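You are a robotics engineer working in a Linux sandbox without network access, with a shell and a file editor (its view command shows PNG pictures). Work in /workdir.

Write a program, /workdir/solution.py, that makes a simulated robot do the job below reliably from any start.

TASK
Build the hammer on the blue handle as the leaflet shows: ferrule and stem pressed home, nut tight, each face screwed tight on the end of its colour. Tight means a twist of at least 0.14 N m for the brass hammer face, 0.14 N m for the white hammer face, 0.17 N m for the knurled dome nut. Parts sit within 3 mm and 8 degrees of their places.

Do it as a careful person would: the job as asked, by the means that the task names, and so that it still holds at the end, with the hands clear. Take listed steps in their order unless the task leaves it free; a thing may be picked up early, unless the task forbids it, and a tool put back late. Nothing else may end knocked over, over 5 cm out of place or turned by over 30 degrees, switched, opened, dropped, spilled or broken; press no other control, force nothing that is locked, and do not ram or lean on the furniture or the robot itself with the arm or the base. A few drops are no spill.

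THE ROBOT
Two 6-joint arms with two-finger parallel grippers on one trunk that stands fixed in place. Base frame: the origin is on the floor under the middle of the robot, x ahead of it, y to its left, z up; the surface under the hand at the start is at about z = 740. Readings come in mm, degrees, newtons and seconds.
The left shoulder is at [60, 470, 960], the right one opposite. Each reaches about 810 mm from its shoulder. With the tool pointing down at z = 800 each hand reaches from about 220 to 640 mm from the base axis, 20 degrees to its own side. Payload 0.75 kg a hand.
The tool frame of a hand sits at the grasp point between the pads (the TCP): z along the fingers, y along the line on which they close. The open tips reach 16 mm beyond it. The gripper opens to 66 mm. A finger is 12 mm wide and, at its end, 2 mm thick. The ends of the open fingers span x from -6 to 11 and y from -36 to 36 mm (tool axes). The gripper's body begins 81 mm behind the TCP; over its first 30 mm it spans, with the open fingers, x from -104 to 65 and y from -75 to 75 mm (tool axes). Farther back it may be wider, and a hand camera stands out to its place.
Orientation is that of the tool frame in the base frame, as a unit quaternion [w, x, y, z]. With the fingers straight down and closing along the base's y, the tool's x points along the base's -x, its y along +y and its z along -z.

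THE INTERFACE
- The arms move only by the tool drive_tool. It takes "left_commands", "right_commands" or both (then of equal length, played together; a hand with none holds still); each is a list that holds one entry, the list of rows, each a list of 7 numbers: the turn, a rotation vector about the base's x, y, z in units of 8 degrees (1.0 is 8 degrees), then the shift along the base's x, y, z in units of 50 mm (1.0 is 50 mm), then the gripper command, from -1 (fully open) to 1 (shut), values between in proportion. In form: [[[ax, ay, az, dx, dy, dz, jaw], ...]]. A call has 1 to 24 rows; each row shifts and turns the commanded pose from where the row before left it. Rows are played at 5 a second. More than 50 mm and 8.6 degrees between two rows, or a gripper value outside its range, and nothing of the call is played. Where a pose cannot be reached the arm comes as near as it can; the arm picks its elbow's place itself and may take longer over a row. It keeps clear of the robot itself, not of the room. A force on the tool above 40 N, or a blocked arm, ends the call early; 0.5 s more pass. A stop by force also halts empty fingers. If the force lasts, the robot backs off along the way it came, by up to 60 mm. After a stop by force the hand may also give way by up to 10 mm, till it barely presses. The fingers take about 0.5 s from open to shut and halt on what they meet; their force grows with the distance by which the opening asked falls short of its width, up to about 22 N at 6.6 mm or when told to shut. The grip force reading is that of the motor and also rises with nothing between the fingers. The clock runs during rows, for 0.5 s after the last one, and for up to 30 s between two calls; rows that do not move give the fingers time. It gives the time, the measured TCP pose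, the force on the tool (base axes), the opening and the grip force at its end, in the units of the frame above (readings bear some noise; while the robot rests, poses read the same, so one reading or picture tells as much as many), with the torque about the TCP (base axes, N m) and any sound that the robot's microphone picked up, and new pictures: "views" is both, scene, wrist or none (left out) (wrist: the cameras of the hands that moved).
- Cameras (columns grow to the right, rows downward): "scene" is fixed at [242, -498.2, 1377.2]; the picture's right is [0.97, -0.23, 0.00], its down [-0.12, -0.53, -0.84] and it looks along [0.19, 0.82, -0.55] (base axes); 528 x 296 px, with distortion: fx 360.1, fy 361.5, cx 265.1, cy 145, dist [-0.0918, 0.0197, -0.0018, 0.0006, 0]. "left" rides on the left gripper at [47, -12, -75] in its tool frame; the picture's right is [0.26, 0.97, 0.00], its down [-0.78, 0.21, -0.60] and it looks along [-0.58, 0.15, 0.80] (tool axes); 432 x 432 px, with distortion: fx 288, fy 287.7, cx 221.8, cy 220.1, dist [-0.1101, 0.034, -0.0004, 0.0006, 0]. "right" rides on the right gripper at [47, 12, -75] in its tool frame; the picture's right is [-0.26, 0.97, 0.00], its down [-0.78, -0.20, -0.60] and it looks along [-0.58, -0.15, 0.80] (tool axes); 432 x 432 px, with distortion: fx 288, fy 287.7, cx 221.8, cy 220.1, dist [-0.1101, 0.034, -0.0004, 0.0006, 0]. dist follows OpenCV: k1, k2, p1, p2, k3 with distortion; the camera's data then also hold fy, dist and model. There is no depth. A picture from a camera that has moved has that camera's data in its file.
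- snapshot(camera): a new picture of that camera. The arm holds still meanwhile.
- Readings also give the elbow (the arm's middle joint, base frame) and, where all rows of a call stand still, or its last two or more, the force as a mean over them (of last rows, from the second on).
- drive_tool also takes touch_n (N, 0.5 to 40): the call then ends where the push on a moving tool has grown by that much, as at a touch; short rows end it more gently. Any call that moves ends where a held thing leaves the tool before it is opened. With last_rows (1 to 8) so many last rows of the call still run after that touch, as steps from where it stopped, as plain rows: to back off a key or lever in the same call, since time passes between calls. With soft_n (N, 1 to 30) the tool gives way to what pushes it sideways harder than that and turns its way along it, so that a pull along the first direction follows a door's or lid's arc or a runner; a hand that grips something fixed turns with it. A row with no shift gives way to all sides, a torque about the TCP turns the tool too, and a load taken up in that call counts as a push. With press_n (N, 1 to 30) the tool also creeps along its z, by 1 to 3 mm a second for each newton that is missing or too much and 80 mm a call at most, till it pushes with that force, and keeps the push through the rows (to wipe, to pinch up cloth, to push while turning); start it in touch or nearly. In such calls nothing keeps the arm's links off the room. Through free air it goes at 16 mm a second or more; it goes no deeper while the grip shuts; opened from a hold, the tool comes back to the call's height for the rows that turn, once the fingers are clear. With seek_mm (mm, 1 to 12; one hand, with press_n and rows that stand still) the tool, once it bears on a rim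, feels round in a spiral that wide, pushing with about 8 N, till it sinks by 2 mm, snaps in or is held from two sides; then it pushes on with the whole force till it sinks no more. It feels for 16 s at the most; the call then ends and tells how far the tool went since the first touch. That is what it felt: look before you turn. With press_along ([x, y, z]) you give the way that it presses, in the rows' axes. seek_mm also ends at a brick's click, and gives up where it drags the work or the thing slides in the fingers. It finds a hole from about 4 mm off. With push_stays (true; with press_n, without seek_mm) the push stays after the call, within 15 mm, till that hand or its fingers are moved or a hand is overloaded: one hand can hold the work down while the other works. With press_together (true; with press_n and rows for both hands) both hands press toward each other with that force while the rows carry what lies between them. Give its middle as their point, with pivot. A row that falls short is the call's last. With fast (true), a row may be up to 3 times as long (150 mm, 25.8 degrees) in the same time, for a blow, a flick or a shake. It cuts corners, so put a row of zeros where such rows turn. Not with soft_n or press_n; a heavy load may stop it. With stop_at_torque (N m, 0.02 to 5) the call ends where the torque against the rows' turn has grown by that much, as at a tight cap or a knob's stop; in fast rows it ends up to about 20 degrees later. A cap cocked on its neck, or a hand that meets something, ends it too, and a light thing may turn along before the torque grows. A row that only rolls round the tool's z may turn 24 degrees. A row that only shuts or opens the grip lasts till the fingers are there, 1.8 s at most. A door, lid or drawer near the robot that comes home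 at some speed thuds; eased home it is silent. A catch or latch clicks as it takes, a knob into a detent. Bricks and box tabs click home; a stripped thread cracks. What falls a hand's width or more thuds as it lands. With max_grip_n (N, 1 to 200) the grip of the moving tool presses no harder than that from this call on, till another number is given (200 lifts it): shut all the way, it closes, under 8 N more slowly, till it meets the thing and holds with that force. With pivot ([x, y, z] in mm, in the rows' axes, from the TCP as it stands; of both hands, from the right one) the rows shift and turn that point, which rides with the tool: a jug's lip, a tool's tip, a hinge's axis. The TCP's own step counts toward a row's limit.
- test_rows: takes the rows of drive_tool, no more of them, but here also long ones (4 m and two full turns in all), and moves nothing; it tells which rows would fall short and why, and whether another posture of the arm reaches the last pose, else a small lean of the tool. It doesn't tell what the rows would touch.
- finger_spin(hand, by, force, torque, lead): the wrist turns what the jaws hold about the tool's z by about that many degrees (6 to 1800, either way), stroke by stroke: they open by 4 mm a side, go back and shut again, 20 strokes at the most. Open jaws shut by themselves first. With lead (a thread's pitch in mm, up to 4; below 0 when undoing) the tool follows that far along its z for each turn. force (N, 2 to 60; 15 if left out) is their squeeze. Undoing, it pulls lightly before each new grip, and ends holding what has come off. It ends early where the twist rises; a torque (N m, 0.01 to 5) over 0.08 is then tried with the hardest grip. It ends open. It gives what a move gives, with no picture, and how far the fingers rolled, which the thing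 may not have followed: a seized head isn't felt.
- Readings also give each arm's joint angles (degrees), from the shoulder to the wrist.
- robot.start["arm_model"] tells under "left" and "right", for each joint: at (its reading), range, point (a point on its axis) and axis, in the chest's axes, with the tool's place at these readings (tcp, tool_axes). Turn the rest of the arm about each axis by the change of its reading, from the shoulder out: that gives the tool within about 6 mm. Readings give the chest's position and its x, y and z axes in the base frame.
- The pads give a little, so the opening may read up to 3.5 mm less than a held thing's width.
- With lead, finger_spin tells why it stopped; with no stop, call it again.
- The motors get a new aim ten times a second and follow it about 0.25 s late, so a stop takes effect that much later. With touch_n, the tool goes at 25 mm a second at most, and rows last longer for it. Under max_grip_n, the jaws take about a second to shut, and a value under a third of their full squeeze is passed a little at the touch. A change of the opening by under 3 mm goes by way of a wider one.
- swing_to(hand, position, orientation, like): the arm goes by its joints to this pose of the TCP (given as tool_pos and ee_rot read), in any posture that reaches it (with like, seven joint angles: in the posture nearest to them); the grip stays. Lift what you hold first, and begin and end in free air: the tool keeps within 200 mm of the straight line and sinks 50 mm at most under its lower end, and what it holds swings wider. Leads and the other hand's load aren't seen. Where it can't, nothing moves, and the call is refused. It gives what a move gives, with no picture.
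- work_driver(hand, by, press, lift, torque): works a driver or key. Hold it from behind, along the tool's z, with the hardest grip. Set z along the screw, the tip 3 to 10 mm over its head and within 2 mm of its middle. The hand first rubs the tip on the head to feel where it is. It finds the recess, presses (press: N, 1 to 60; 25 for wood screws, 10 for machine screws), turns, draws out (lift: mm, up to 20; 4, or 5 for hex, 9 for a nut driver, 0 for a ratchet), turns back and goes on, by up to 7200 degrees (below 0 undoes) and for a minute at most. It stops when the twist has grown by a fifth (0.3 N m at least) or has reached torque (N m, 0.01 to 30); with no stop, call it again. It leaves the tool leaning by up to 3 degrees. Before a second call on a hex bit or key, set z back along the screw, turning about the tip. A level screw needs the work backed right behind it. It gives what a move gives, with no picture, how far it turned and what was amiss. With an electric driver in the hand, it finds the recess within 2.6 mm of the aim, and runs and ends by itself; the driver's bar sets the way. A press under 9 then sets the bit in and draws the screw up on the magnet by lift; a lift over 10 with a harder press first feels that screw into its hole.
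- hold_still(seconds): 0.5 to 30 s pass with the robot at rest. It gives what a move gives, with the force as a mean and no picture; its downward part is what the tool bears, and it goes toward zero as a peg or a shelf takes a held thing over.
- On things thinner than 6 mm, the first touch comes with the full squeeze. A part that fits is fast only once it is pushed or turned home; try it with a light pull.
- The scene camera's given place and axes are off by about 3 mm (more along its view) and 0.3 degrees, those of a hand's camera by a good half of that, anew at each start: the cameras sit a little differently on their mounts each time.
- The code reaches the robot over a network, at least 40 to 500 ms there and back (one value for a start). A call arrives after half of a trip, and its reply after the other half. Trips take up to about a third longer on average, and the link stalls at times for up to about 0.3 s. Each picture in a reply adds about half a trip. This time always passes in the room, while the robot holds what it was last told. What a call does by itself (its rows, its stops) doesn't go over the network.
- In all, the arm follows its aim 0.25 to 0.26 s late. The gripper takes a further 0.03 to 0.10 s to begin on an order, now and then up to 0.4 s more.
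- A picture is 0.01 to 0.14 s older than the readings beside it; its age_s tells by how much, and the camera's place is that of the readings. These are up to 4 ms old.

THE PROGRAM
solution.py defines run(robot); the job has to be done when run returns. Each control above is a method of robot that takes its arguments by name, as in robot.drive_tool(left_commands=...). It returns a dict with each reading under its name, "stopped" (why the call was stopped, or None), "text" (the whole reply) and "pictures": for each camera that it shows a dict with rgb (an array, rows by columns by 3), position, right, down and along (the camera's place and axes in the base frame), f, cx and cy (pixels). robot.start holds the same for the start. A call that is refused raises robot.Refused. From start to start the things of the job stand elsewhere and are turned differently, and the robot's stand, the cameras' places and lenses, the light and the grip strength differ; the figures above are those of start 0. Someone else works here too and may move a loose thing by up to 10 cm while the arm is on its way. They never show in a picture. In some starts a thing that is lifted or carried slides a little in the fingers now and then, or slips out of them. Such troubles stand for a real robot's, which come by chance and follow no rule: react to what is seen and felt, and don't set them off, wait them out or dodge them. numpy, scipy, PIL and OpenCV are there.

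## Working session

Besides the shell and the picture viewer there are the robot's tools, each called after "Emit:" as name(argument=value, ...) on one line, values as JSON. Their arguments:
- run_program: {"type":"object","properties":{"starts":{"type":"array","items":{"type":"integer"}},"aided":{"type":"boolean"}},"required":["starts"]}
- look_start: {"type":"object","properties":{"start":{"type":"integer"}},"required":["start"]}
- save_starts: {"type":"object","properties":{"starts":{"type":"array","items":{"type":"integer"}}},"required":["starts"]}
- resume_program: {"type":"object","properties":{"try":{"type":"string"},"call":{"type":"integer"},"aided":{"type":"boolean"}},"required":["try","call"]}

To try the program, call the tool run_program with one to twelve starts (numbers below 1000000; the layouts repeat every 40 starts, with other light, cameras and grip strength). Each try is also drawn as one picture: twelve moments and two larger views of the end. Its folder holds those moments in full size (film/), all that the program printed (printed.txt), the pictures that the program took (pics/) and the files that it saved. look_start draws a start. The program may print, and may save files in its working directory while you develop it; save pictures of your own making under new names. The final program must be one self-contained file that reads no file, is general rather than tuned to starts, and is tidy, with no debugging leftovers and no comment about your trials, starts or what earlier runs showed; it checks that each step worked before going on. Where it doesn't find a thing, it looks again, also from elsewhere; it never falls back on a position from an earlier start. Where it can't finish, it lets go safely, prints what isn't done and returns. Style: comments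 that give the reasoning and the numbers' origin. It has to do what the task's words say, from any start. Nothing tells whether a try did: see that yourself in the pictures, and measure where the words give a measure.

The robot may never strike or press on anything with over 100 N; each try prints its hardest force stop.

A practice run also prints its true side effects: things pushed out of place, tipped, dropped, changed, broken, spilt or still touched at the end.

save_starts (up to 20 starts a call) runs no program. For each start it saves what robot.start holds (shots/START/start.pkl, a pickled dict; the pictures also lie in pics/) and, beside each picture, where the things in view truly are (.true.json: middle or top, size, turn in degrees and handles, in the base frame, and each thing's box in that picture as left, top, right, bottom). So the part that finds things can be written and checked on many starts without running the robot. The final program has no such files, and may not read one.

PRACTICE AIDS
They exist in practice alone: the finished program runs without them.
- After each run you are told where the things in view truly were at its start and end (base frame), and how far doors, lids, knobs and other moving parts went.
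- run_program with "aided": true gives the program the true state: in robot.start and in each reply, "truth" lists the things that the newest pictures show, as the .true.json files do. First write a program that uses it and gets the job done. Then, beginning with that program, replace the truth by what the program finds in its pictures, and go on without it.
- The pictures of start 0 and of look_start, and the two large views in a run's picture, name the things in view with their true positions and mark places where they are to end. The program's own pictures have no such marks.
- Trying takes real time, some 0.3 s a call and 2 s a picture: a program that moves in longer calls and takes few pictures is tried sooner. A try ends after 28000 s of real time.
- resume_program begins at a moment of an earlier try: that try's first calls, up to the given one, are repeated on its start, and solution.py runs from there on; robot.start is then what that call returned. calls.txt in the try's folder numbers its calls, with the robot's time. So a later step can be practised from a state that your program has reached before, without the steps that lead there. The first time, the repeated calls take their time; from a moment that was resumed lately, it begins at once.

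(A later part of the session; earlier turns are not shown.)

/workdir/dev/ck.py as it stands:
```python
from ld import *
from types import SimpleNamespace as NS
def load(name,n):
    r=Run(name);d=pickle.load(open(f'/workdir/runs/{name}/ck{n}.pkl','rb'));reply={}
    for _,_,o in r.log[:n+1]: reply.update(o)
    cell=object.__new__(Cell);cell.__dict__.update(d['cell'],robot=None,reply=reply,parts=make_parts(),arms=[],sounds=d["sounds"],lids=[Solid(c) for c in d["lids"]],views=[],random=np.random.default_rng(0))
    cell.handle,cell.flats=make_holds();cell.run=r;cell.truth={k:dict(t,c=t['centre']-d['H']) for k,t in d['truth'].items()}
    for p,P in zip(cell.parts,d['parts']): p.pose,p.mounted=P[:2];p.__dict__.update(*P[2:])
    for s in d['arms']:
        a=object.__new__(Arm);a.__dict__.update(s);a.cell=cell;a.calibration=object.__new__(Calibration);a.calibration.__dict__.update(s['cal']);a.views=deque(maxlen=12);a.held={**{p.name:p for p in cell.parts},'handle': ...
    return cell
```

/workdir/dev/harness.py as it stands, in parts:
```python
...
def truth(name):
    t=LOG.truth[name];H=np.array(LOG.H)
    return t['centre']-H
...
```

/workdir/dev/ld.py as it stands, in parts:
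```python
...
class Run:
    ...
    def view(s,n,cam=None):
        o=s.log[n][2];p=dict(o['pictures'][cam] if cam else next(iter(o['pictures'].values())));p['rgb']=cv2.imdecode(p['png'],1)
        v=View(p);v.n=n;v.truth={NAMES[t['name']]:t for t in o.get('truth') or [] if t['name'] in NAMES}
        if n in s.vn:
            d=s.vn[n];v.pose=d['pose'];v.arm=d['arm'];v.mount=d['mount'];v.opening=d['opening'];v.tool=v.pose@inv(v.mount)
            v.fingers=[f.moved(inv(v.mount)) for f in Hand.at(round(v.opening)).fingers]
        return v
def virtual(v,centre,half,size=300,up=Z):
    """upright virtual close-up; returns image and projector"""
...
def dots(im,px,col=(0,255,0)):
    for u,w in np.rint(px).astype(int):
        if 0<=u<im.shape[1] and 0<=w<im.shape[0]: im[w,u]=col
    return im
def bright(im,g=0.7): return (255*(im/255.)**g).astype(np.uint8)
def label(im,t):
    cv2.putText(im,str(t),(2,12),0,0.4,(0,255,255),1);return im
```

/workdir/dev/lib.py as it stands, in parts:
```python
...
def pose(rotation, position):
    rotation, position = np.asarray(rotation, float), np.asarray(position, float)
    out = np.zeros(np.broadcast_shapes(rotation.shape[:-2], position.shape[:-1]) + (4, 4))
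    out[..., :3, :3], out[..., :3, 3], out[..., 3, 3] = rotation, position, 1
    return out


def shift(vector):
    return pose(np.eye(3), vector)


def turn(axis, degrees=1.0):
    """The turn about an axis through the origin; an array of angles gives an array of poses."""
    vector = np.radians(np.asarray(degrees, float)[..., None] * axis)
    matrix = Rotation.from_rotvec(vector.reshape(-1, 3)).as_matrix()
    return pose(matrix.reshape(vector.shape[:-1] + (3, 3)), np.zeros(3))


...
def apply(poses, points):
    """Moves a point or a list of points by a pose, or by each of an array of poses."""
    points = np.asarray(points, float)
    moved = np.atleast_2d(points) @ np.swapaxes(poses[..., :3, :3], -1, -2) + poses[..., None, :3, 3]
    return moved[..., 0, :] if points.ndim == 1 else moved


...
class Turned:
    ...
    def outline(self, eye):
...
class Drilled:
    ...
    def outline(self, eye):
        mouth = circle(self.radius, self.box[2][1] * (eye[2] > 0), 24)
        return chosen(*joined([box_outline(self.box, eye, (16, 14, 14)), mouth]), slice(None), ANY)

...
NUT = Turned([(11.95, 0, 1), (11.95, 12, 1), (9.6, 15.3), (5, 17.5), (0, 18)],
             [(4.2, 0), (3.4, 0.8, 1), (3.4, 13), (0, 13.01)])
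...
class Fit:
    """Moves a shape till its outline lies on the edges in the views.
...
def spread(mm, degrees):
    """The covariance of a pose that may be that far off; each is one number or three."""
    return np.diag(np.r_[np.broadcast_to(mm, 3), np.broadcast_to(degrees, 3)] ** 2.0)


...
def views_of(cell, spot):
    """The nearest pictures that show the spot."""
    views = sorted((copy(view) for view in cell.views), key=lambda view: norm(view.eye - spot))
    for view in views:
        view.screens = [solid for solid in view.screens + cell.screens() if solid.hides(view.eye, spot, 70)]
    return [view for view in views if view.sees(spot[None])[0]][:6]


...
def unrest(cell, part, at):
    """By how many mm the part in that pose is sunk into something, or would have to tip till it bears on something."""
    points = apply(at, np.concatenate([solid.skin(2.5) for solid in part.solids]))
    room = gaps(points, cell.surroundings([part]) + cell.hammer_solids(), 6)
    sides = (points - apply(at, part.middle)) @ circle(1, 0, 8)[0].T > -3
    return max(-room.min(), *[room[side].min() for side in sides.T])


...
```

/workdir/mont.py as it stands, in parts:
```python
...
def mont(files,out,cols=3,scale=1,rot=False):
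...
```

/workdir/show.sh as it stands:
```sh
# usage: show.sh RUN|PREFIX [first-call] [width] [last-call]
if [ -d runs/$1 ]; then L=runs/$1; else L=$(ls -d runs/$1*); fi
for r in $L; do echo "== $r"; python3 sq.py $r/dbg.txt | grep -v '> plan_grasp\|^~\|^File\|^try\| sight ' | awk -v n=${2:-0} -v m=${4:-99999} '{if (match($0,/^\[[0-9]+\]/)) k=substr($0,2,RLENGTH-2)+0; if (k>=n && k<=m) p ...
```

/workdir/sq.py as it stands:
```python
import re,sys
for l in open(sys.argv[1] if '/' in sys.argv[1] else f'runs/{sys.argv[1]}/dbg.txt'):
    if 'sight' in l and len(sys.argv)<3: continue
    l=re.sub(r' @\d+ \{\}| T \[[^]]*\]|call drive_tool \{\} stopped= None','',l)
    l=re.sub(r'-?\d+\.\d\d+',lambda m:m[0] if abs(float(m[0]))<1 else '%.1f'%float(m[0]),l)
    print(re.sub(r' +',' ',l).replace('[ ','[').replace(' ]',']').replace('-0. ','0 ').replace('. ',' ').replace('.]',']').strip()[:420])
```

Emit:
run_program(starts=[3,21,24,36,18,7,19,22,27], aided=true)

```text
start 3: the program ran to its end; ended at 1311 s after 796 calls; force stops 0; side effects: none; picture: runs/051_start3/film.png
truly, at the start (base frame, mm): copper neck sleeve middle [267.0, -48.0, 752.0], turned -70.0 degrees; black hammer head middle [477.0, -80.0, 775.0], turned 105.0 degrees; hammer ferrule middle [319.0, 271.0, 760.0], turned -30.0 degrees; steel hammer stem middle [366.0, 281.0, 806.0], turned 7.0 degrees; knurled dome nut middle [499.0, -155.0, 763.0], turned -68.0 degrees; brass hammer face middle [340.0, 6.0, 763.0], turned -34.0 degrees; white hammer face middle [505.0, 55.0, 763.0], turned -177.0 degrees; drilled hammer handle middle [435.0, 55.0, 833.0], turned -90.0 degrees; steel holding block middle [435.0, 55.0, 772.0], turned -90.0 degrees; hammer parts board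 middle [425.0, 55.0, 761.0], turned -90.0 degrees; orange tin lid middle [350.0, -248.0, 747.0], turned -90.0 degrees; orange tin lid middle [440.0, -248.0, 747.0], turned -90.0 degrees; small wax tin middle [350.0, -335.0, 758.0], turned -90.0 degrees
truly, at the end (base frame, mm): copper neck sleeve middle [433.0, 54.0, 928.0], turned 104.0 degrees; black hammer head middle [433.0, 54.0, 958.0], turned 99.0 degrees; hammer ferrule middle [434.0, 54.0, 901.0], turned 34.0 degrees; steel hammer stem middle [434.0, 54.0, 929.0], turned -131.0 degrees; knurled dome nut middle [434.0, 54.0, 980.0], turned -177.0 degrees; brass hammer face middle [434.0, 21.0, 958.0], turned 5.0 degrees; white hammer face middle [432.0, 88.0, 958.0], turned 1.0 degrees; polish bottle middle [440.0, -415.0, 783.0], turned -90.0 degrees; polish bottle middle [350.0, -415.0, 783.0], turned -90.0 degrees; small wax tin middle [440.0, -335.0, 758.0], turned -90.0 degrees; brown polish stand middle [540.0, -356.0, 755.0], turned -90.0 degrees; small wax tin middle [350.0, -335.0, 758.0], turned -90.0 degrees; yellow duster middle [392.0, 487.0, 761.0], its own corners [[438.0, 379.0, 741.0], [432.0, 458.0, 741.0], [341.0, 576.0, 743.0], [391.0, 396.0, 750.0]], 19% lying open; orange tin lid middle [440.0, -248.0, 747.0], turned -90.0 degrees; pink cloth middle [636.0, 434.0, 764.0], its own corners [[641.0, 541.0, 741.0], [630.0, 448.0, 741.0], [573.0, 396.0, 782.0], [619.0, 501.0, 751.0]], 23% lying open; orange tin lid middle [350.0, -248.0, 747.0], turned -90.0 degrees
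The hammer is built.
calls 797 real 2107 cpu 144 rss 410

start 21: the program ran to its end; ended at 1768 s after 930 calls; force stops 0; side effects: none; picture: runs/051_start21/film.png
truly, at the start (base frame, mm): copper neck sleeve middle [299.0, 323.0, 771.0], turned 120.0 degrees; black hammer head middle [427.0, -30.0, 775.0], turned 107.0 degrees; hammer ferrule middle [363.0, 14.0, 760.0], turned 17.0 degrees; steel hammer stem middle [379.0, 248.0, 806.0], turned -43.0 degrees; knurled dome nut middle [469.0, 90.0, 763.0], turned -26.0 degrees; brass hammer face middle [289.0, 122.0, 763.0], turned -101.0 degrees; white hammer face middle [396.0, 196.0, 763.0], turned 157.0 degrees; drilled hammer handle middle [385.0, 105.0, 833.0], turned -90.0 degrees; steel holding block middle [385.0, 105.0, 772.0], turned -90.0 degrees; hammer parts board middle [375.0, 105.0, 761.0], turned -90.0 degrees; orange tin lid middle [300.0, -198.0, 747.0], turned -90.0 degrees; orange tin lid middle [390.0, -198.0, 747.0], turned -90.0 degrees; small wax tin middle [300.0, -285.0, 758.0], turned -90.0 degrees; hammer leaflet middle [636.0, 88.0, 875.0], turned -93.0 degrees; small wax tin middle [390.0, -285.0, 758.0], turned -90.0 degrees; yellow duster middle [342.0, 537.0, 761.0], its own corners [[388.0, 429.0, 741.0], [382.0, 508.0, 741.0], [291.0, 626.0, 743.0], [341.0, 446.0, 750.0]], 19% lying open
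truly, at the end (base frame, mm): copper neck sleeve middle [384.0, 105.0, 928.0], turned 119.0 degrees; black hammer head middle [384.0, 105.0, 958.0], turned 92.0 degrees; hammer ferrule middle [384.0, 106.0, 901.0], turned 31.0 degrees; steel hammer stem middle [384.0, 106.0, 929.0], turned -93.0 degrees; knurled dome nut middle [384.0, 106.0, 980.0], turned 178.0 degrees; brass hammer face middle [383.0, 72.0, 958.0], turned -179.0 degrees; white hammer face middle [384.0, 138.0, 958.0], turned -1.0 degrees; polish bottle middle [390.0, -365.0, 783.0], turned -90.0 degrees; brown polish stand middle [490.0, -306.0, 755.0], turned -90.0 degrees; small wax tin middle [390.0, -285.0, 758.0], turned -90.0 degrees; polish bottle middle [300.0, -365.0, 783.0], turned -90.0 degrees; pink cloth middle [586.0, 484.0, 764.0], its own corners [[591.0, 591.0, 741.0], [580.0, 498.0, 741.0], [523.0, 446.0, 782.0], [569.0, 551.0, 751.0]], 23% lying open; drilled hammer handle middle [384.0, 106.0, 833.0], turned -89.0 degrees; small wax tin middle [300.0, -285.0, 758.0], turned -90.0 degrees; yellow duster middle [342.0, 537.0, 761.0], its own corners [[388.0, 429.0, 741.0], [382.0, 508.0, 741.0], [291.0, 626.0, 743.0], [341.0, 446.0, 750.0]], 19% lying open; orange tin lid middle [390.0, -198.0, 747.0], turned -90.0 degrees
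Trouble: stopped in row 9 (left hand): the held thing left the tool; the commanded pose is now the measured one
Trouble: stopped in row 8 (right hand): the held thing left the tool; the commanded pose is now the measured one
Trouble: the white face is no longer in the left hand
Trouble: the white face is not seen on the hammer
The hammer is built.
calls 931 real 2415 cpu 153 rss 369

start 24: the program ran to its end; ended at 1340 s after 812 calls; force stops 0; side effects: none; picture: runs/051_start24/film.png
truly, at the start (base frame, mm): copper neck sleeve middle [220.0, 262.0, 752.0], turned -108.0 degrees; black hammer head middle [427.0, -80.0, 775.0], turned 111.0 degrees; hammer ferrule middle [475.0, 5.0, 760.0], turned -180.0 degrees; steel hammer stem middle [388.0, 232.0, 806.0], turned 111.0 degrees; knurled dome nut middle [300.0, 89.0, 763.0], turned 72.0 degrees; brass hammer face middle [440.0, 174.0, 763.0], turned 172.0 degrees; white hammer face middle [258.0, 12.0, 763.0], turned 140.0 degrees; drilled hammer handle middle [385.0, 55.0, 833.0], turned -90.0 degrees; steel holding block middle [385.0, 55.0, 772.0], turned -90.0 degrees; hammer parts board middle [375.0, 55.0, 761.0], turned -90.0 degrees; orange tin lid middle [390.0, -248.0, 747.0], turned -90.0 degrees; orange tin lid middle [300.0, -248.0, 747.0], turned -90.0 degrees; hammer leaflet middle [628.0, 65.0, 875.0], turned -90.0 degrees; small wax tin middle [390.0, -335.0, 758.0], turned -90.0 degrees; small wax tin middle [300.0, -335.0, 758.0], turned -90.0 degrees; yellow duster middle [343.0, 487.0, 761.0], its own corners [[388.0, 379.0, 741.0], [382.0, 458.0, 741.0], [291.0, 576.0, 743.0], [341.0, 396.0, 750.0]], 19% lying open
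truly, at the end (base frame, mm): copper neck sleeve middle [383.0, 54.0, 928.0], turned -152.0 degrees; black hammer head middle [384.0, 54.0, 958.0], turned -84.0 degrees; hammer ferrule middle [383.0, 54.0, 901.0], turned 156.0 degrees; steel hammer stem middle [383.0, 54.0, 929.0], turned -149.0 degrees; knurled dome nut middle [383.0, 54.0, 980.0], turned -100.0 degrees; brass hammer face middle [383.0, 21.0, 958.0], turned 179.0 degrees; white hammer face middle [384.0, 88.0, 958.0], turned 0.0 degrees; polish bottle middle [390.0, -415.0, 783.0], turned -90.0 degrees; brown polish stand middle [490.0, -356.0, 755.0], turned -90.0 degrees; small wax tin middle [390.0, -335.0, 758.0], turned -90.0 degrees; polish bottle middle [300.0, -415.0, 783.0], turned -90.0 degrees; pink cloth middle [586.0, 434.0, 764.0], its own corners [[591.0, 541.0, 741.0], [580.0, 447.0, 741.0], [524.0, 396.0, 782.0], [570.0, 500.0, 751.0]], 23% lying open; yellow duster middle [343.0, 487.0, 761.0], its own corners [[388.0, 379.0, 741.0], [382.0, 458.0, 741.0], [291.0, 576.0, 743.0], [341.0, 396.0, 750.0]], 19% lying open; orange tin lid middle [390.0, -248.0, 747.0], turned -90.0 degrees; small wax tin middle [300.0, -335.0, 758.0], turned -90.0 degrees; orange tin lid middle [300.0, -248.0, 747.0], turned -90.0 degrees
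Trouble: stopped in row 9 (right hand): the held thing left the tool; the commanded pose is now the measured one
The hammer is built.
calls 813 real 2076 cpu 128 rss 362

start 36: the program ran to its end; ended at 2020 s after 1019 calls; force stops 0; side effects: none; picture: runs/051_start36/film.png
truly, at the start (base frame, mm): copper neck sleeve middle [344.0, -41.0, 771.0], turned -52.0 degrees; black hammer head middle [477.0, -30.0, 775.0], turned 108.0 degrees; hammer ferrule middle [432.0, 232.0, 760.0], turned 96.0 degrees; steel hammer stem middle [445.0, 329.0, 806.0], turned 164.0 degrees; knurled dome nut middle [287.0, 46.0, 756.0], turned 162.0 degrees; brass hammer face middle [513.0, -157.0, 750.0], turned -98.0 degrees; white hammer face middle [431.0, -189.0, 763.0], turned 113.0 degrees; drilled hammer handle middle [435.0, 105.0, 833.0], turned -90.0 degrees; orange tin lid middle [350.0, -198.0, 747.0], turned -90.0 degrees; steel holding block middle [435.0, 105.0, 772.0], turned -90.0 degrees; orange tin lid middle [428.0, -206.0, 747.0], turned -92.0 degrees; small wax tin middle [350.0, -285.0, 758.0], turned -90.0 degrees; hammer parts board middle [425.0, 105.0, 761.0], turned -90.0 degrees; small wax tin middle [440.0, -285.0, 758.0], turned -90.0 degrees; polish bottle middle [350.0, -365.0, 783.0], turned -90.0 degrees; polish bottle middle [440.0, -365.0, 783.0], turned -90.0 degrees
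truly, at the end (base frame, mm): black hammer head middle [434.0, 112.0, 958.0], turned 107.0 degrees; hammer ferrule middle [434.0, 112.0, 901.0], turned 105.0 degrees; steel hammer stem middle [434.0, 112.0, 929.0], turned 31.0 degrees; knurled dome nut middle [516.0, 78.0, 766.0], turned 139.0 degrees; brass hammer face middle [513.0, -157.0, 750.0], turned -98.0 degrees; white hammer face middle [431.0, -189.0, 763.0], turned 113.0 degrees; polish bottle middle [440.0, -365.0, 783.0], turned -90.0 degrees; small wax tin middle [440.0, -285.0, 758.0], turned -90.0 degrees; brown polish stand middle [540.0, -306.0, 755.0], turned -90.0 degrees; drilled hammer handle middle [434.0, 112.0, 833.0], turned -89.0 degrees; yellow duster middle [392.0, 537.0, 761.0], its own corners [[438.0, 429.0, 741.0], [432.0, 508.0, 741.0], [341.0, 626.0, 743.0], [391.0, 446.0, 750.0]], 19% lying open; orange tin lid middle [428.0, -206.0, 747.0], turned -92.0 degrees; pink cloth middle [636.0, 484.0, 764.0], its own corners [[641.0, 591.0, 741.0], [630.0, 498.0, 741.0], [573.0, 446.0, 782.0], [619.0, 551.0, 751.0]], 23% lying open; orange tin lid middle [350.0, -198.0, 747.0], turned -90.0 degrees; steel holding block middle [434.0, 111.0, 772.0], turned -90.0 degrees; hammer parts board middle [425.0, 106.0, 761.0], turned -90.0 degrees
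Trouble: the nut does not take on its thread
Trouble: the nut does not take on its thread
Trouble: the nut does not take on its thread
Trouble: the nut does not take on its thread
Trouble: the nut does not take on its thread
Trouble: the nut does not take on its thread
Trouble: the nut does not take on its thread
Trouble: the nut does not take on its thread
Trouble: stopped in row 11 (left hand): the held thing left the tool; the commanded pose is now the measured one
Not done: nut, brass face, white face.
calls 1020 real 3090 cpu 165 rss 448

start 18: the program ran to its end; ended at 1899 s after 1071 calls; force stops 0; side effects: none; picture: runs/051_start18/film.png
truly, at the start (base frame, mm): copper neck sleeve middle [517.0, -134.0, 771.0], turned -91.0 degrees; black hammer head middle [477.0, -80.0, 775.0], turned 106.0 degrees; hammer ferrule middle [362.0, 306.0, 748.0], turned -78.0 degrees; steel hammer stem middle [601.0, 63.0, 777.0], turned -112.0 degrees; knurled dome nut middle [310.0, 58.0, 763.0], turned -165.0 degrees; brass hammer face middle [386.0, -28.0, 763.0], turned -9.0 degrees; white hammer face middle [345.0, -155.0, 763.0], turned -4.0 degrees; drilled hammer handle middle [435.0, 55.0, 833.0], turned -90.0 degrees; steel holding block middle [435.0, 55.0, 772.0], turned -90.0 degrees; hammer parts board middle [425.0, 55.0, 761.0], turned -90.0 degrees; orange t-shirt middle [505.0, -694.0, 752.0], its own corners (two of the hem, then the upper outer ends) [[311.0, -691.0, 745.0], [307.0, -704.0, 765.0], [459.0, -776.0, 759.0], [454.0, -614.0, 759.0]], the middle of its top edge [615.0, -708.0, 759.0], 37% lying open; polish bottle middle [350.0, -415.0, 783.0], turned -90.0 degrees; polish bottle middle [440.0, -415.0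, 783.0], turned -90.0 degrees; yellow duster middle [393.0, 487.0, 761.0], its own corners [[438.0, 379.0, 741.0], [432.0, 458.0, 741.0], [341.0, 576.0, 743.0], [391.0, 396.0, 750.0]], 19% lying open; hammer leaflet middle [708.0, 74.0, 875.0], turned -90.0 degrees
truly, at the end (base frame, mm): copper neck sleeve middle [434.0, 56.0, 928.0], turned -178.0 degrees; black hammer head middle [433.0, 56.0, 958.0], turned 84.0 degrees; hammer ferrule middle [434.0, 56.0, 901.0], turned 134.0 degrees; steel hammer stem middle [434.0, 56.0, 929.0], turned 16.0 degrees; knurled dome nut middle [434.0, 56.0, 980.0], turned -57.0 degrees; brass hammer face middle [433.0, 23.0, 958.0], turned 180.0 degrees; white hammer face middle [433.0, 89.0, 958.0], turned 0.0 degrees; polish bottle middle [440.0, -415.0, 783.0], turned -90.0 degrees; polish bottle middle [350.0, -415.0, 783.0], turned -90.0 degrees; small wax tin middle [440.0, -335.0, 758.0], turned -90.0 degrees; brown polish stand middle [540.0, -356.0, 755.0], turned -90.0 degrees; small wax tin middle [350.0, -335.0, 758.0], turned -90.0 degrees; yellow duster middle [393.0, 487.0, 761.0], its own corners [[438.0, 379.0, 741.0], [432.0, 458.0, 741.0], [341.0, 576.0, 743.0], [391.0, 396.0, 750.0]], 19% lying open; orange tin lid middle [440.0, -248.0, 747.0], turned -90.0 degrees; orange tin lid middle [350.0, -248.0, 747.0], turned -90.0 degrees; pink cloth middle [636.0, 434.0, 764.0], its own corners [[641.0, 541.0, 741.0], [630.0, 447.0, 741.0], [574.0, 396.0, 782.0], [620.0, 500.0, 751.0]], 23% lying open
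Trouble: the nut is 0.2 mm from its seat and does not feel tight
Trouble: stopped in row 3 (left hand): the held thing left the tool; the commanded pose is now the measured one
The hammer is built.
calls 1072 real 2758 cpu 406 rss 407

start 7: the program ran to its end; ended at 1261 s after 834 calls; force stops 0; side effects: none; picture: runs/051_start7/film.png
truly, at the start (base frame, mm): copper neck sleeve middle [437.0, 315.0, 752.0], turned 3.0 degrees; black hammer head middle [427.0, -80.0, 775.0], turned 107.0 degrees; hammer ferrule middle [389.0, 188.0, 760.0], turned -22.0 degrees; steel hammer stem middle [295.0, -42.0, 806.0], turned -161.0 degrees; knurled dome nut middle [292.0, -145.0, 763.0], turned -125.0 degrees; brass hammer face middle [468.0, 36.0, 763.0], turned 64.0 degrees; white hammer face middle [384.0, -189.0, 751.0], turned 43.0 degrees; drilled hammer handle middle [385.0, 55.0, 833.0], turned -90.0 degrees; steel holding block middle [385.0, 55.0, 772.0], turned -90.0 degrees; hammer parts board middle [375.0, 55.0, 761.0], turned -90.0 degrees; orange tin lid middle [300.0, -248.0, 747.0], turned -90.0 degrees; orange tin lid middle [390.0, -248.0, 747.0], turned -90.0 degrees; small wax tin middle [300.0, -335.0, 758.0], turned -90.0 degrees; yellow duster middle [343.0, 487.0, 761.0], its own corners [[388.0, 379.0, 741.0], [382.0, 458.0, 741.0], [291.0, 576.0, 743.0], [341.0, 396.0, 750.0]], 19% lying open; hammer leaflet middle [656.0, 68.0, 875.0], turned -88.0 degrees; small wax tin middle [390.0, -335.0, 758.0], turned -90.0 degrees
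truly, at the end (base frame, mm): copper neck sleeve middle [384.0, 55.0, 928.0], turned -37.0 degrees; black hammer head middle [385.0, 55.0, 958.0], turned 104.0 degrees; hammer ferrule middle [384.0, 55.0, 901.0], turned 0.0 degrees; steel hammer stem middle [384.0, 55.0, 929.0], turned -148.0 degrees; knurled dome nut middle [384.0, 55.0, 980.0], turned -172.0 degrees; brass hammer face middle [385.0, 22.0, 958.0], turned -179.0 degrees; white hammer face middle [384.0, 88.0, 958.0], turned -179.0 degrees; polish bottle middle [390.0, -415.0, 783.0], turned -90.0 degrees; brown polish stand middle [490.0, -356.0, 755.0], turned -90.0 degrees; small wax tin middle [390.0, -335.0, 758.0], turned -90.0 degrees; polish bottle middle [300.0, -415.0, 783.0], turned -90.0 degrees; pink cloth middle [586.0, 434.0, 764.0], its own corners [[591.0, 541.0, 741.0], [580.0, 447.0, 741.0], [524.0, 396.0, 782.0], [570.0, 500.0, 751.0]], 23% lying open; yellow duster middle [343.0, 487.0, 761.0], its own corners [[388.0, 379.0, 741.0], [382.0, 458.0, 741.0], [291.0, 576.0, 743.0], [341.0, 396.0, 750.0]], 19% lying open; orange tin lid middle [390.0, -248.0, 747.0], turned -90.0 degrees; small wax tin middle [300.0, -335.0, 758.0], turned -90.0 degrees; orange tin lid middle [300.0, -248.0, 747.0], turned -90.0 degrees
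Trouble: stopped in row 8 (right hand): the held thing left the tool; the commanded pose is now the measured one
The hammer is built.
calls 835 real 1952 cpu 111 rss 376

start 19: the program ran to its end; ended at 1568 s after 800 calls; force stops 0; side effects: none; picture: runs/051_start19/film.png
truly, at the start (base frame, mm): copper neck sleeve middle [441.0, 364.0, 752.0], turned -5.0 degrees; black hammer head middle [477.0, -30.0, 775.0], turned 112.0 degrees; hammer ferrule middle [338.0, 324.0, 760.0], turned -73.0 degrees; steel hammer stem middle [505.0, 322.0, 806.0], turned -26.0 degrees; knurled dome nut middle [395.0, -176.0, 749.0], turned 177.0 degrees; brass hammer face middle [422.0, 187.0, 763.0], turned 102.0 degrees; white hammer face middle [448.0, -139.0, 751.0], turned -78.0 degrees; drilled hammer handle middle [435.0, 105.0, 833.0], turned -90.0 degrees; orange tin lid middle [350.0, -198.0, 747.0], turned -90.0 degrees; orange tin lid middle [440.0, -198.0, 747.0], turned -90.0 degrees; steel holding block middle [435.0, 105.0, 772.0], turned -90.0 degrees; small wax tin middle [350.0, -285.0, 758.0], turned -90.0 degrees; hammer parts board middle [425.0, 105.0, 761.0], turned -90.0 degrees; small wax tin middle [440.0, -285.0, 758.0], turned -90.0 degrees; polish bottle middle [350.0, -365.0, 783.0], turned -90.0 degrees; polish bottle middle [440.0, -365.0, 783.0], turned -90.0 degrees
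truly, at the end (base frame, mm): copper neck sleeve middle [434.0, 105.0, 928.0], turned -32.0 degrees; black hammer head middle [434.0, 105.0, 958.0], turned 98.0 degrees; hammer ferrule middle [434.0, 106.0, 901.0], turned -143.0 degrees; steel hammer stem middle [434.0, 106.0, 929.0], turned -122.0 degrees; knurled dome nut middle [434.0, 105.0, 980.0], turned 82.0 degrees; brass hammer face middle [434.0, 72.0, 958.0], turned -180.0 degrees; white hammer face middle [434.0, 138.0, 958.0], turned -4.0 degrees; polish bottle middle [440.0, -365.0, 783.0], turned -90.0 degrees; polish bottle middle [350.0, -365.0, 783.0], turned -90.0 degrees; small wax tin middle [440.0, -285.0, 758.0], turned -90.0 degrees; brown polish stand middle [540.0, -306.0, 755.0], turned -90.0 degrees; small wax tin middle [350.0, -285.0, 758.0], turned -90.0 degrees; drilled hammer handle middle [434.0, 106.0, 833.0], turned -86.0 degrees; yellow duster middle [393.0, 537.0, 761.0], its own corners [[438.0, 429.0, 741.0], [432.0, 508.0, 741.0], [341.0, 626.0, 743.0], [391.0, 446.0, 750.0]], 19% lying open; orange tin lid middle [440.0, -198.0, 747.0], turned -90.0 degrees; pink cloth middle [636.0, 484.0, 764.0], its own corners [[641.0, 591.0, 741.0], [630.0, 497.0, 741.0], [574.0, 446.0, 782.0], [620.0, 550.0, 751.0]], 23% lying open
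The hammer is built.
calls 801 real 2374 cpu 118 rss 393

start 22: the program ran to its end; ended at 1344 s after 677 calls; force stops 0; side effects: none; picture: runs/051_start22/film.png
truly, at the start (base frame, mm): copper neck sleeve middle [490.0, 352.0, 759.0], turned -97.0 degrees; black hammer head middle [477.0, -30.0, 775.0], turned 110.0 degrees; hammer ferrule middle [434.0, 375.0, 746.0], turned 158.0 degrees; steel hammer stem middle [508.0, 190.0, 806.0], turned -60.0 degrees; knurled dome nut middle [354.0, 50.0, 763.0], turned 13.0 degrees; brass hammer face middle [259.0, 7.0, 749.0], turned -74.0 degrees; white hammer face middle [413.0, -79.0, 763.0], turned -111.0 degrees; drilled hammer handle middle [435.0, 105.0, 833.0], turned -90.0 degrees; steel holding block middle [435.0, 105.0, 772.0], turned -90.0 degrees; orange tin lid middle [350.0, -198.0, 747.0], turned -90.0 degrees; hammer parts board middle [425.0, 105.0, 761.0], turned -90.0 degrees; orange tin lid middle [440.0, -198.0, 747.0], turned -90.0 degrees; small wax tin middle [350.0, -285.0, 758.0], turned -90.0 degrees; small wax tin middle [440.0, -285.0, 758.0], turned -90.0 degrees; hammer leaflet middle [682.0, 95.0, 875.0], turned -89.0 degrees; polish bottle middle [350.0, -365.0, 783.0], turned -90.0 degrees
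truly, at the end (base frame, mm): copper neck sleeve middle [434.0, 106.0, 928.0], turned 139.0 degrees; black hammer head middle [434.0, 105.0, 958.0], turned 99.0 degrees; hammer ferrule middle [434.0, 106.0, 901.0], turned 145.0 degrees; steel hammer stem middle [434.0, 106.0, 929.0], turned -123.0 degrees; knurled dome nut middle [434.0, 106.0, 980.0], turned -110.0 degrees; brass hammer face middle [434.0, 72.0, 958.0], turned 161.0 degrees; white hammer face middle [434.0, 139.0, 958.0], turned -180.0 degrees; polish bottle middle [440.0, -365.0, 783.0], turned -90.0 degrees; polish bottle middle [350.0, -365.0, 783.0], turned -90.0 degrees; small wax tin middle [440.0, -285.0, 758.0], turned -90.0 degrees; brown polish stand middle [540.0, -306.0, 755.0], turned -90.0 degrees; small wax tin middle [350.0, -285.0, 758.0], turned -90.0 degrees; drilled hammer handle middle [434.0, 106.0, 833.0], turned -87.0 degrees; yellow duster middle [393.0, 537.0, 761.0], its own corners [[438.0, 429.0, 741.0], [432.0, 508.0, 741.0], [341.0, 626.0, 743.0], [391.0, 446.0, 750.0]], 19% lying open; orange tin lid middle [440.0, -198.0, 747.0], turned -90.0 degrees; pink cloth middle [636.0, 484.0, 764.0], its own corners [[641.0, 591.0, 741.0], [630.0, 497.0, 741.0], [574.0, 446.0, 782.0], [620.0, 550.0, 751.0]], 23% lying open
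The hammer is built.
calls 678 real 2000 cpu 105 rss 381

start 27: the program ran to its end; ended at 3170 s after 1545 calls; force stops 0; side effects: none; picture: runs/051_start27/film.png
truly, at the start (base frame, mm): copper neck sleeve middle [442.0, 284.0, 771.0], turned 46.0 degrees; black hammer head middle [527.0, -80.0, 775.0], turned 106.0 degrees; hammer ferrule middle [384.0, 212.0, 760.0], turned 21.0 degrees; steel hammer stem middle [431.0, 207.0, 806.0], turned 175.0 degrees; knurled dome nut middle [456.0, -118.0, 763.0], turned -179.0 degrees; brass hammer face middle [448.0, -201.0, 751.0], turned 59.0 degrees; white hammer face middle [362.0, -207.0, 754.0], turned 168.0 degrees; orange tin lid middle [349.0, -260.0, 747.0], turned -83.0 degrees; drilled hammer handle middle [485.0, 55.0, 833.0], turned -90.0 degrees; orange tin lid middle [483.0, -262.0, 747.0], turned -101.0 degrees; small wax tin middle [400.0, -335.0, 758.0], turned -90.0 degrees; steel holding block middle [485.0, 55.0, 772.0], turned -90.0 degrees; hammer parts board middle [475.0, 55.0, 761.0], turned -90.0 degrees; small wax tin middle [490.0, -335.0, 758.0], turned -90.0 degrees; polish bottle middle [400.0, -415.0, 783.0], turned -90.0 degrees; brown polish stand middle [590.0, -356.0, 755.0], turned -90.0 degrees
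truly, at the end (base frame, mm): copper neck sleeve middle [485.0, 56.0, 928.0], turned -113.0 degrees; black hammer head middle [484.0, 56.0, 958.0], turned 87.0 degrees; hammer ferrule middle [485.0, 56.0, 901.0], turned -19.0 degrees; steel hammer stem middle [485.0, 56.0, 929.0], turned 24.0 degrees; knurled dome nut middle [485.0, 56.0, 980.0], turned 115.0 degrees; brass hammer face middle [484.0, 23.0, 958.0], turned 0.0 degrees; white hammer face middle [484.0, 90.0, 958.0], turned 0.0 degrees; polish bottle middle [490.0, -415.0, 783.0], turned -90.0 degrees; small wax tin middle [490.0, -335.0, 758.0], turned -90.0 degrees; small wax tin middle [400.0, -335.0, 758.0], turned -90.0 degrees; yellow duster middle [443.0, 487.0, 761.0], its own corners [[488.0, 379.0, 741.0], [482.0, 458.0, 741.0], [391.0, 576.0, 743.0], [441.0, 396.0, 750.0]], 19% lying open; orange tin lid middle [483.0, -262.0, 747.0], turned -101.0 degrees; brown polish stand middle [590.0, -356.0, 755.0], turned -90.0 degrees; orange tin lid middle [349.0, -260.0, 747.0], turned -83.0 degrees; pink cloth middle [686.0, 434.0, 764.0], its own corners [[691.0, 541.0, 741.0], [680.0, 447.0, 741.0], [624.0, 396.0, 782.0], [670.0, 500.0, 751.0]], 23% lying open; drilled hammer handle middle [485.0, 56.0, 833.0], turned -101.0 degrees
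Trouble: stopped in row 8 (left hand): the held thing left the tool; the commanded pose is now the measured one
Trouble: the nut is no longer in the left hand
Trouble: the white face is no longer in the left hand
Trouble: the white face is no longer in the left hand
Trouble: the white face is no longer in the left hand
Trouble: the white face is no longer in the left hand
Trouble: the white face is no longer in the left hand
Trouble: the white face is no longer in the left hand
Trouble: the white face is no longer in the left hand
Trouble: the white face is not seen on the hammer
The hammer is built.
calls 1546 real 4242 cpu 222 rss 354
```

```bash
cd /workdir; bash show.sh 051_start36 0 180 | grep -v "match\|plan_grasp\|seen\|checkpoint" | head -120
```

```text
== runs/051_start36
[39] > look_closely t 102
[46] > look_closely t 151
[53] > look_closely t 171
[60] lids 2 missing []
[60] DONE
[60] > locate ferrule t 189
[63] > take left ferrule t 198
[70] inhand left at [4.0 0.19 14.0] pitch 0.3 w 25.8 109 0.89 centre [-5.1 128.2 49.8] tilt 0.5 TRUTH ferrule [-5 128 50] tilt 0 yaw 90.0
[70] > bring left t 209
[72] inhand left at [4.0 0.26 13.9] pitch 0.2 w 25.8 110 0.89 centre [-2.7 -0.56 181.4] tilt 0.1 TRUTH ferrule [-2 -1 181] tilt 0 yaw 103.0
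[73] hammer l 169 0.56 [0.3 -0.02 0.45] [-0.61 -1.0 203.8] TRUTH head [42 -135 21] t
[75] > pass_ledge left t 216
[78] heard: snap
[78] > press_home left t 221
[84] hammer l 223 0.35 [0.07 0.09 0.43] [0.26 0.65 204.6] TRUTH head [42 -135 21] t
[84] gap ferrule 0.0 sup 0.73 ang 82 ferrule [0 1 147] tilt 0 yaw 103.0
[84] DONE ferrule
[84] > locate stem t 232
[87] > take left stem t 239
[93] inhand left at [3.6 0.08 10.6] pitch 0.4 w 8.5 125 0.77 centre [8.6 226.0 97.4] tilt 0.2 TRUTH stem [9 225 96] tilt 0 yaw 164.0
[93] > bring left t 250
[96] inhand left at [3.5 0.15 10.6] pitch 0.2 w 8.5 124 0.71 centre [0.05 -0.3 224.9] tilt 0.8 TRUTH stem [0 0 224] tilt 1 yaw 30.0
[97] hammer l 250 0.52 [-0.34 0.15 0.5] [-0.16 1.0 203.2] TRUTH head [42 -135 21] t
[101] > pass_ledge left t 264
[105] heard: snap
[105] > press_home left t 271
[111] hammer l 308 0.5 [-0.1 -0.14 0.24] [-0.56 1.2 204.2] TRUTH head [42 -135 21] t
[111] gap stem 0.1 sup 0.69 ang 66 stem [0 1 175] tilt 0 yaw 29.0
[111] DONE stem
[111] > locate sleeve t 284
[115] > take left sleeve t 293
[124] inhand left at [3.0 0.17 9.5] pitch 10.3 w 16.3 75 0.83 centre [-93.0 -146.8 59.1] tilt 0.6 TRUTH sleeve [-92 -147 59] tilt 1 yaw -53.0
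[124] > bring left t 306
[126] inhand left at [3.0 0.19 9.6] pitch 10.1 w 16.3 76 0.81 centre [-0.33 2.4 267.9] tilt 0.6 TRUTH sleeve [0 3 267] tilt 1 yaw -22.0
[127] hammer l 253 0.52 [0.02 -0.2 0.02] [0.98 1.2 203.6] TRUTH head [42 -135 21] t
[129] > pass_ledge left t 314
[130] > pass_ledge left t 316
[133] > press_home left t 322
[139] hammer l 406 0.61 [0.11 -0.07 -0.06] [-0.38 0.48 204.1] TRUTH head [42 -135 21] t
[139] gap sleeve 0.6 sup 0.81 ang 79 sleeve [0 1 174] tilt 0 yaw -22.0
[139] DONE sleeve
[139] > locate head t 333
[144] > take right head t 347
[156] inhand right at [2.4 -0.09 8.3] pitch 19.3 w 27.5 262 0.75 centre [39.1 -138.0 56.3] tilt 1.0 TRUTH head [39 -137 56] tilt 89 yaw -129.0
[156] > put_down right t 363
[158] inhand right at [2.3 -0.09 8.4] pitch 19.4 w 27.9 262 0.75 centre [-52.1 -127.6 57.0] tilt 0.3 TRUTH head [-52 -127 57] tilt 89 yaw -66.0
[162] > locate head t 374
[166] > take left head t 386
[177] inhand left at [3.2 0.08 7.5] pitch 10.1 w 27.9 252 0.68 centre [-52.2 -122.2 49.1] tilt 1.2 TRUTH head [-52 -123 49] tilt 91 yaw 112.0
[177] > bring left t 401
[179] inhand left at [4.1 0.05 10.4] pitch 9.8 w 27.9 253 0.74 centre [-1.4 0.72 259.5] tilt 0.2 TRUTH head [-1 1 259] tilt 90 yaw -123.0
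[180] hammer l 257 0.49 [0.13 0.21 0.12] [0.27 0.29 203.8] TRUTH head [-1 1 259] tilt
[181] > pass_ledge left t 408
[182] > pass_ledge left t 410
[186] > press_home left t 417
[192] hammer l 503 0.75 [0.02 0.18 0.23] [0.56 1.3 204.9] TRUTH head [0 1 204] tilt
[192] gap head 0.1 sup 0.80 ang 83 head [0 1 204] tilt 90 yaw 106.0
[192] DONE head
[192] > locate nut t 429
[195] > take left nut t 437
[207] inhand left at [-0.24 0.35 23.0] pitch 31.2 w 23.1 41 0.58 centre [-151.0 -65.2 41.3] tilt 63.3 TRUTH nut [-149 -60 48] tilt 33 yaw 162.0
[209] > steady right handle nut t 463
[212] hammer r 297 0.59 [-0.09 -0.2 0.09] [-0.57 0.38 204.1] TRUTH head [0 1 204] tilt
[212] > take right handle t 470
[217] > start_thread left t 480
[217] > bring left t 480
[219] inhand left at [-4.0 -0.64 25.1] pitch 31.3 w 23.1 43 0.69 centre [-0.4 2.9 255.8] tilt 1.2 TRUTH nut [-2 5 266] tilt 90 yaw 20.0
[220] hammer l 110 0.82 [-0.34 -0.03 -0.41] [-0.15 0.86 203.8] TRUTH head [0 1 204] tilt
[223] > first_turn left t 488
[226] > bring left t 496
[228] inhand left at [-4.0 -0.64 25.6] pitch 30.7 w 23.1 43 0.76 centre [-0.11 -0.15 258.8] tilt 0.9 TRUTH nut [-1 2 269] tilt 90 yaw 19.0
[229] hammer l 84 0.78 [-0.43 -0.02 1.3] [-0.04 1.4 203.8] TRUTH head [0 2 204] tilt
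[233] > first_turn left t 507
[236] > bring left t 515
[238] inhand left at [-3.3 -0.83 25.0] pitch 30.3 w 23.1 43 0.72 centre [0.38 0.74 259.4] tilt 0.9 TRUTH nut [-1 3 269] tilt 90 yaw 21.0
[239] hammer l 86 0.81 [-0.48 0.08 1.2] [0.27 1.6 203.8] TRUTH head [0 2 204] tilt
[242] > first_turn left t 525
[245] > bring left t 533
[247] inhand left at [-3.5 -0.6 25.5] pitch 30.3 w 23.1 44 0.66 centre [-0.36 2.5 258.6] tilt 0.3 TRUTH nut [-1 5 269] tilt 89 yaw 21.0
[248] hammer l 91 0.76 [-0.53 -0.01 1.6] [-0.05 1.9 203.7] TRUTH head [0 2 204] tilt
[257] > first_turn left t 550
[260] > bring left t 558
[262] inhand left at [-4.1 -0.29 26.7] pitch 29.8 w 23.1 44 0.66 centre [-1.5 3.5 258.5] tilt 0.9 TRUTH nut [-2 6 270] tilt 89 yaw 22.0
[263] hammer l 92 0.82 [-0.55 -0.1 1.1] [-0.3 1.9 203.7] TRUTH head [0 2 204] tilt
[266] > first_turn left t 569
[269] > bring left t 576
[271] inhand left at [-3.7 -0.82 26.9] pitch 29.4 w 23.1 46 0.67 centre [-0.71 3.0 258.0] tilt 1.4 TRUTH nut [-2 5 269] tilt 89 yaw 21.0
[272] hammer l 98 0.84 [-0.47 0.02 1.0] [0.1 1.5 204.1] TRUTH head [0 2 204] tilt
[276] > first_turn left t 588
[279] > bring left t 596
[281] inhand left at [-2.2 -1.1 24.8] pitch 29.0 w 23.1 45 0.73 centre [-0.28 2.0 264.5] tilt 1.1 TRUTH nut [-1 4 273] tilt 88 yaw 21.0
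[282] hammer l 83 0.78 [-0.51 -0.05 1.2] [-0.14 1.7 203.7] TRUTH head [0 2 204] tilt
[288] > first_turn left t 610
[291] > bring left t 617
[293] inhand left at [-3.2 -0.8 26.6] pitch 29.1 w 23.1 45 0.68 centre [-1.8 2.3 258.5] tilt 0.8 TRUTH nut [-3 5 269] tilt 88 yaw 22.0
[294] hammer l 90 0.77 [-0.49 -0.05 1.2] [-0.14 1.6 204.0] TRUTH head [0 2 204] tilt
[298] > first_turn left t 629
[301] TROUBLE the nut does not take on its thread @ screw_on start_thread
[305] > steady right handle nut t 650
[308] hammer r 278 0.57 [-0.26 -0.24 1.7] [-0.81 1.2 203.9] TRUTH head [0 1 204] tilt
[308] > take right handle t 657
[314] > start_thread left t 667
[314] > bring left t 667
[316] inhand left at [-4.5 -0.4 28.8] pitch 29.0 w 22.8 47 0.74 centre [-0.25 1.2 254.8] tilt 0.6 TRUTH nut [-1 3 268] tilt 88 yaw 21.0
[317] hammer l 104 0.81 [-0.44 -0.18 1.8] [-0.58 1.5 203.8] TRUTH head [0 2 204] tilt
[326] > first_turn left t 682
[329] > bring left t 690
[331] inhand left at [-5.1 -0.15 30.2] pitch 28.8 w 22.8 47 0.76 centre [-0.65 1.7 260.9] tilt 1.1 TRUTH nut [-1 4 276] tilt 88 yaw 22.0
[332] hammer l 95 0.77 [-0.73 0.04 1.9] [0.13 2.4 203.8] TRUTH head [0 3 204] tilt
[335] > first_turn left t 700
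[338] > bring left t 708
[340] inhand left at [-4.5 -0.38 29.4] pitch 29.0 w 22.8 48 0.76 centre [-0.12 2.7 261.9] tilt 0.8 TRUTH nut [0 5 276] tilt 88 yaw 23.0
[341] hammer l 93 0.8 [-0.74 -0.05 2.0] [-0.23 2.4 204.0] TRUTH head [0 3 204] tilt
[346] > first_turn left t 720
[349] > bring left t 728
[351] inhand left at [-4.5 -0.31 30.2] pitch 28.3 w 22.8 52 0.7 centre [-2.1 4.2 259.7] tilt 1.7 TRUTH nut [-2 7 274] tilt 88 yaw 22.0
[352] hammer l 96 0.78 [-0.76 -0.06 2.1] [-0.21 2.5 204.1] TRUTH head [0 3 204] tilt
[361] > first_turn left t 745
[364] > bring left t 753
```

```bash
cd /workdir && bash show.sh 051_start36 0 180 207 | grep "nut" | head; cat > dev/w10.py <<'EOF'
import sys; sys.path.insert(0,'/workdir/dev')
from ck import *
cell=load('051_start36',192);r=cell.run;p=cell.parts[4];print(p.pose[:3,2],apply(p.pose,p.middle),cell.truth['nut']['c'],unrest(cell,p,p.pose))
c=cell.truth['nut']['c'];ims=[]
cell.views=[r.view(n) for n in sorted(r.vn) if n<61 or n==195]
T=shift(c)@turn(Y,-34)@shift(-p.middle);print(unrest(cell,p,T))
vs=views_of(cell,c)
for at in (p.pose,T):
  f=Fit(NUT,at,vs,spread(2,1),(4,3,2,2),at@shift(p.middle));print(f.support)
  for v in vs:
    im,pr=virtual(v,c,20,220);im=bright(im);ims.append(label(dots(im,pr(apply(f.pose,NUT.outline(apply(inv(f.pose),v.eye))[0]))),v.n))
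for n in [x for x in r.notes if x['kind']=='fit' and x['name']=='nut'][:6]:
    v=r.view(n['views'][0]);at=n['pose'];im,pr=virtual(v,apply(at,p.middle),25,220);im=bright(im);ims.append(label(dots(im,pr(apply(at,NUT.outline(apply(inv(at),v.eye))[0]))),v.n))
mont(ims,'v/a.png',6,1,0)
EOF
rm -f v/*; python3 dev/w10.py
```

```text
[60] match NEAR nut 0.60 [-146 -57 1] 5 e 2.8 t 45/34
[192] > locate nut t 429
[195] seen nut 51 0.62 [0 -0.7 -0]
[195] > take left nut t 437
[207] inhand left at [-0.24 0.35 23.0] pitch 31.2 w 23.1 41 0.58 centre [-151.0 -65.2 41.3] tilt 63.3 TRUTH nut [-149 -60 48] tilt 33 yaw 162.0
[0.36 0.61 0.7 ] [-146.21  -56.97    1.16] [-148.  -59.    2.] 0.8451882270903646
0.1436933494707997
0.5745684358581671
0.6969029688534409
```

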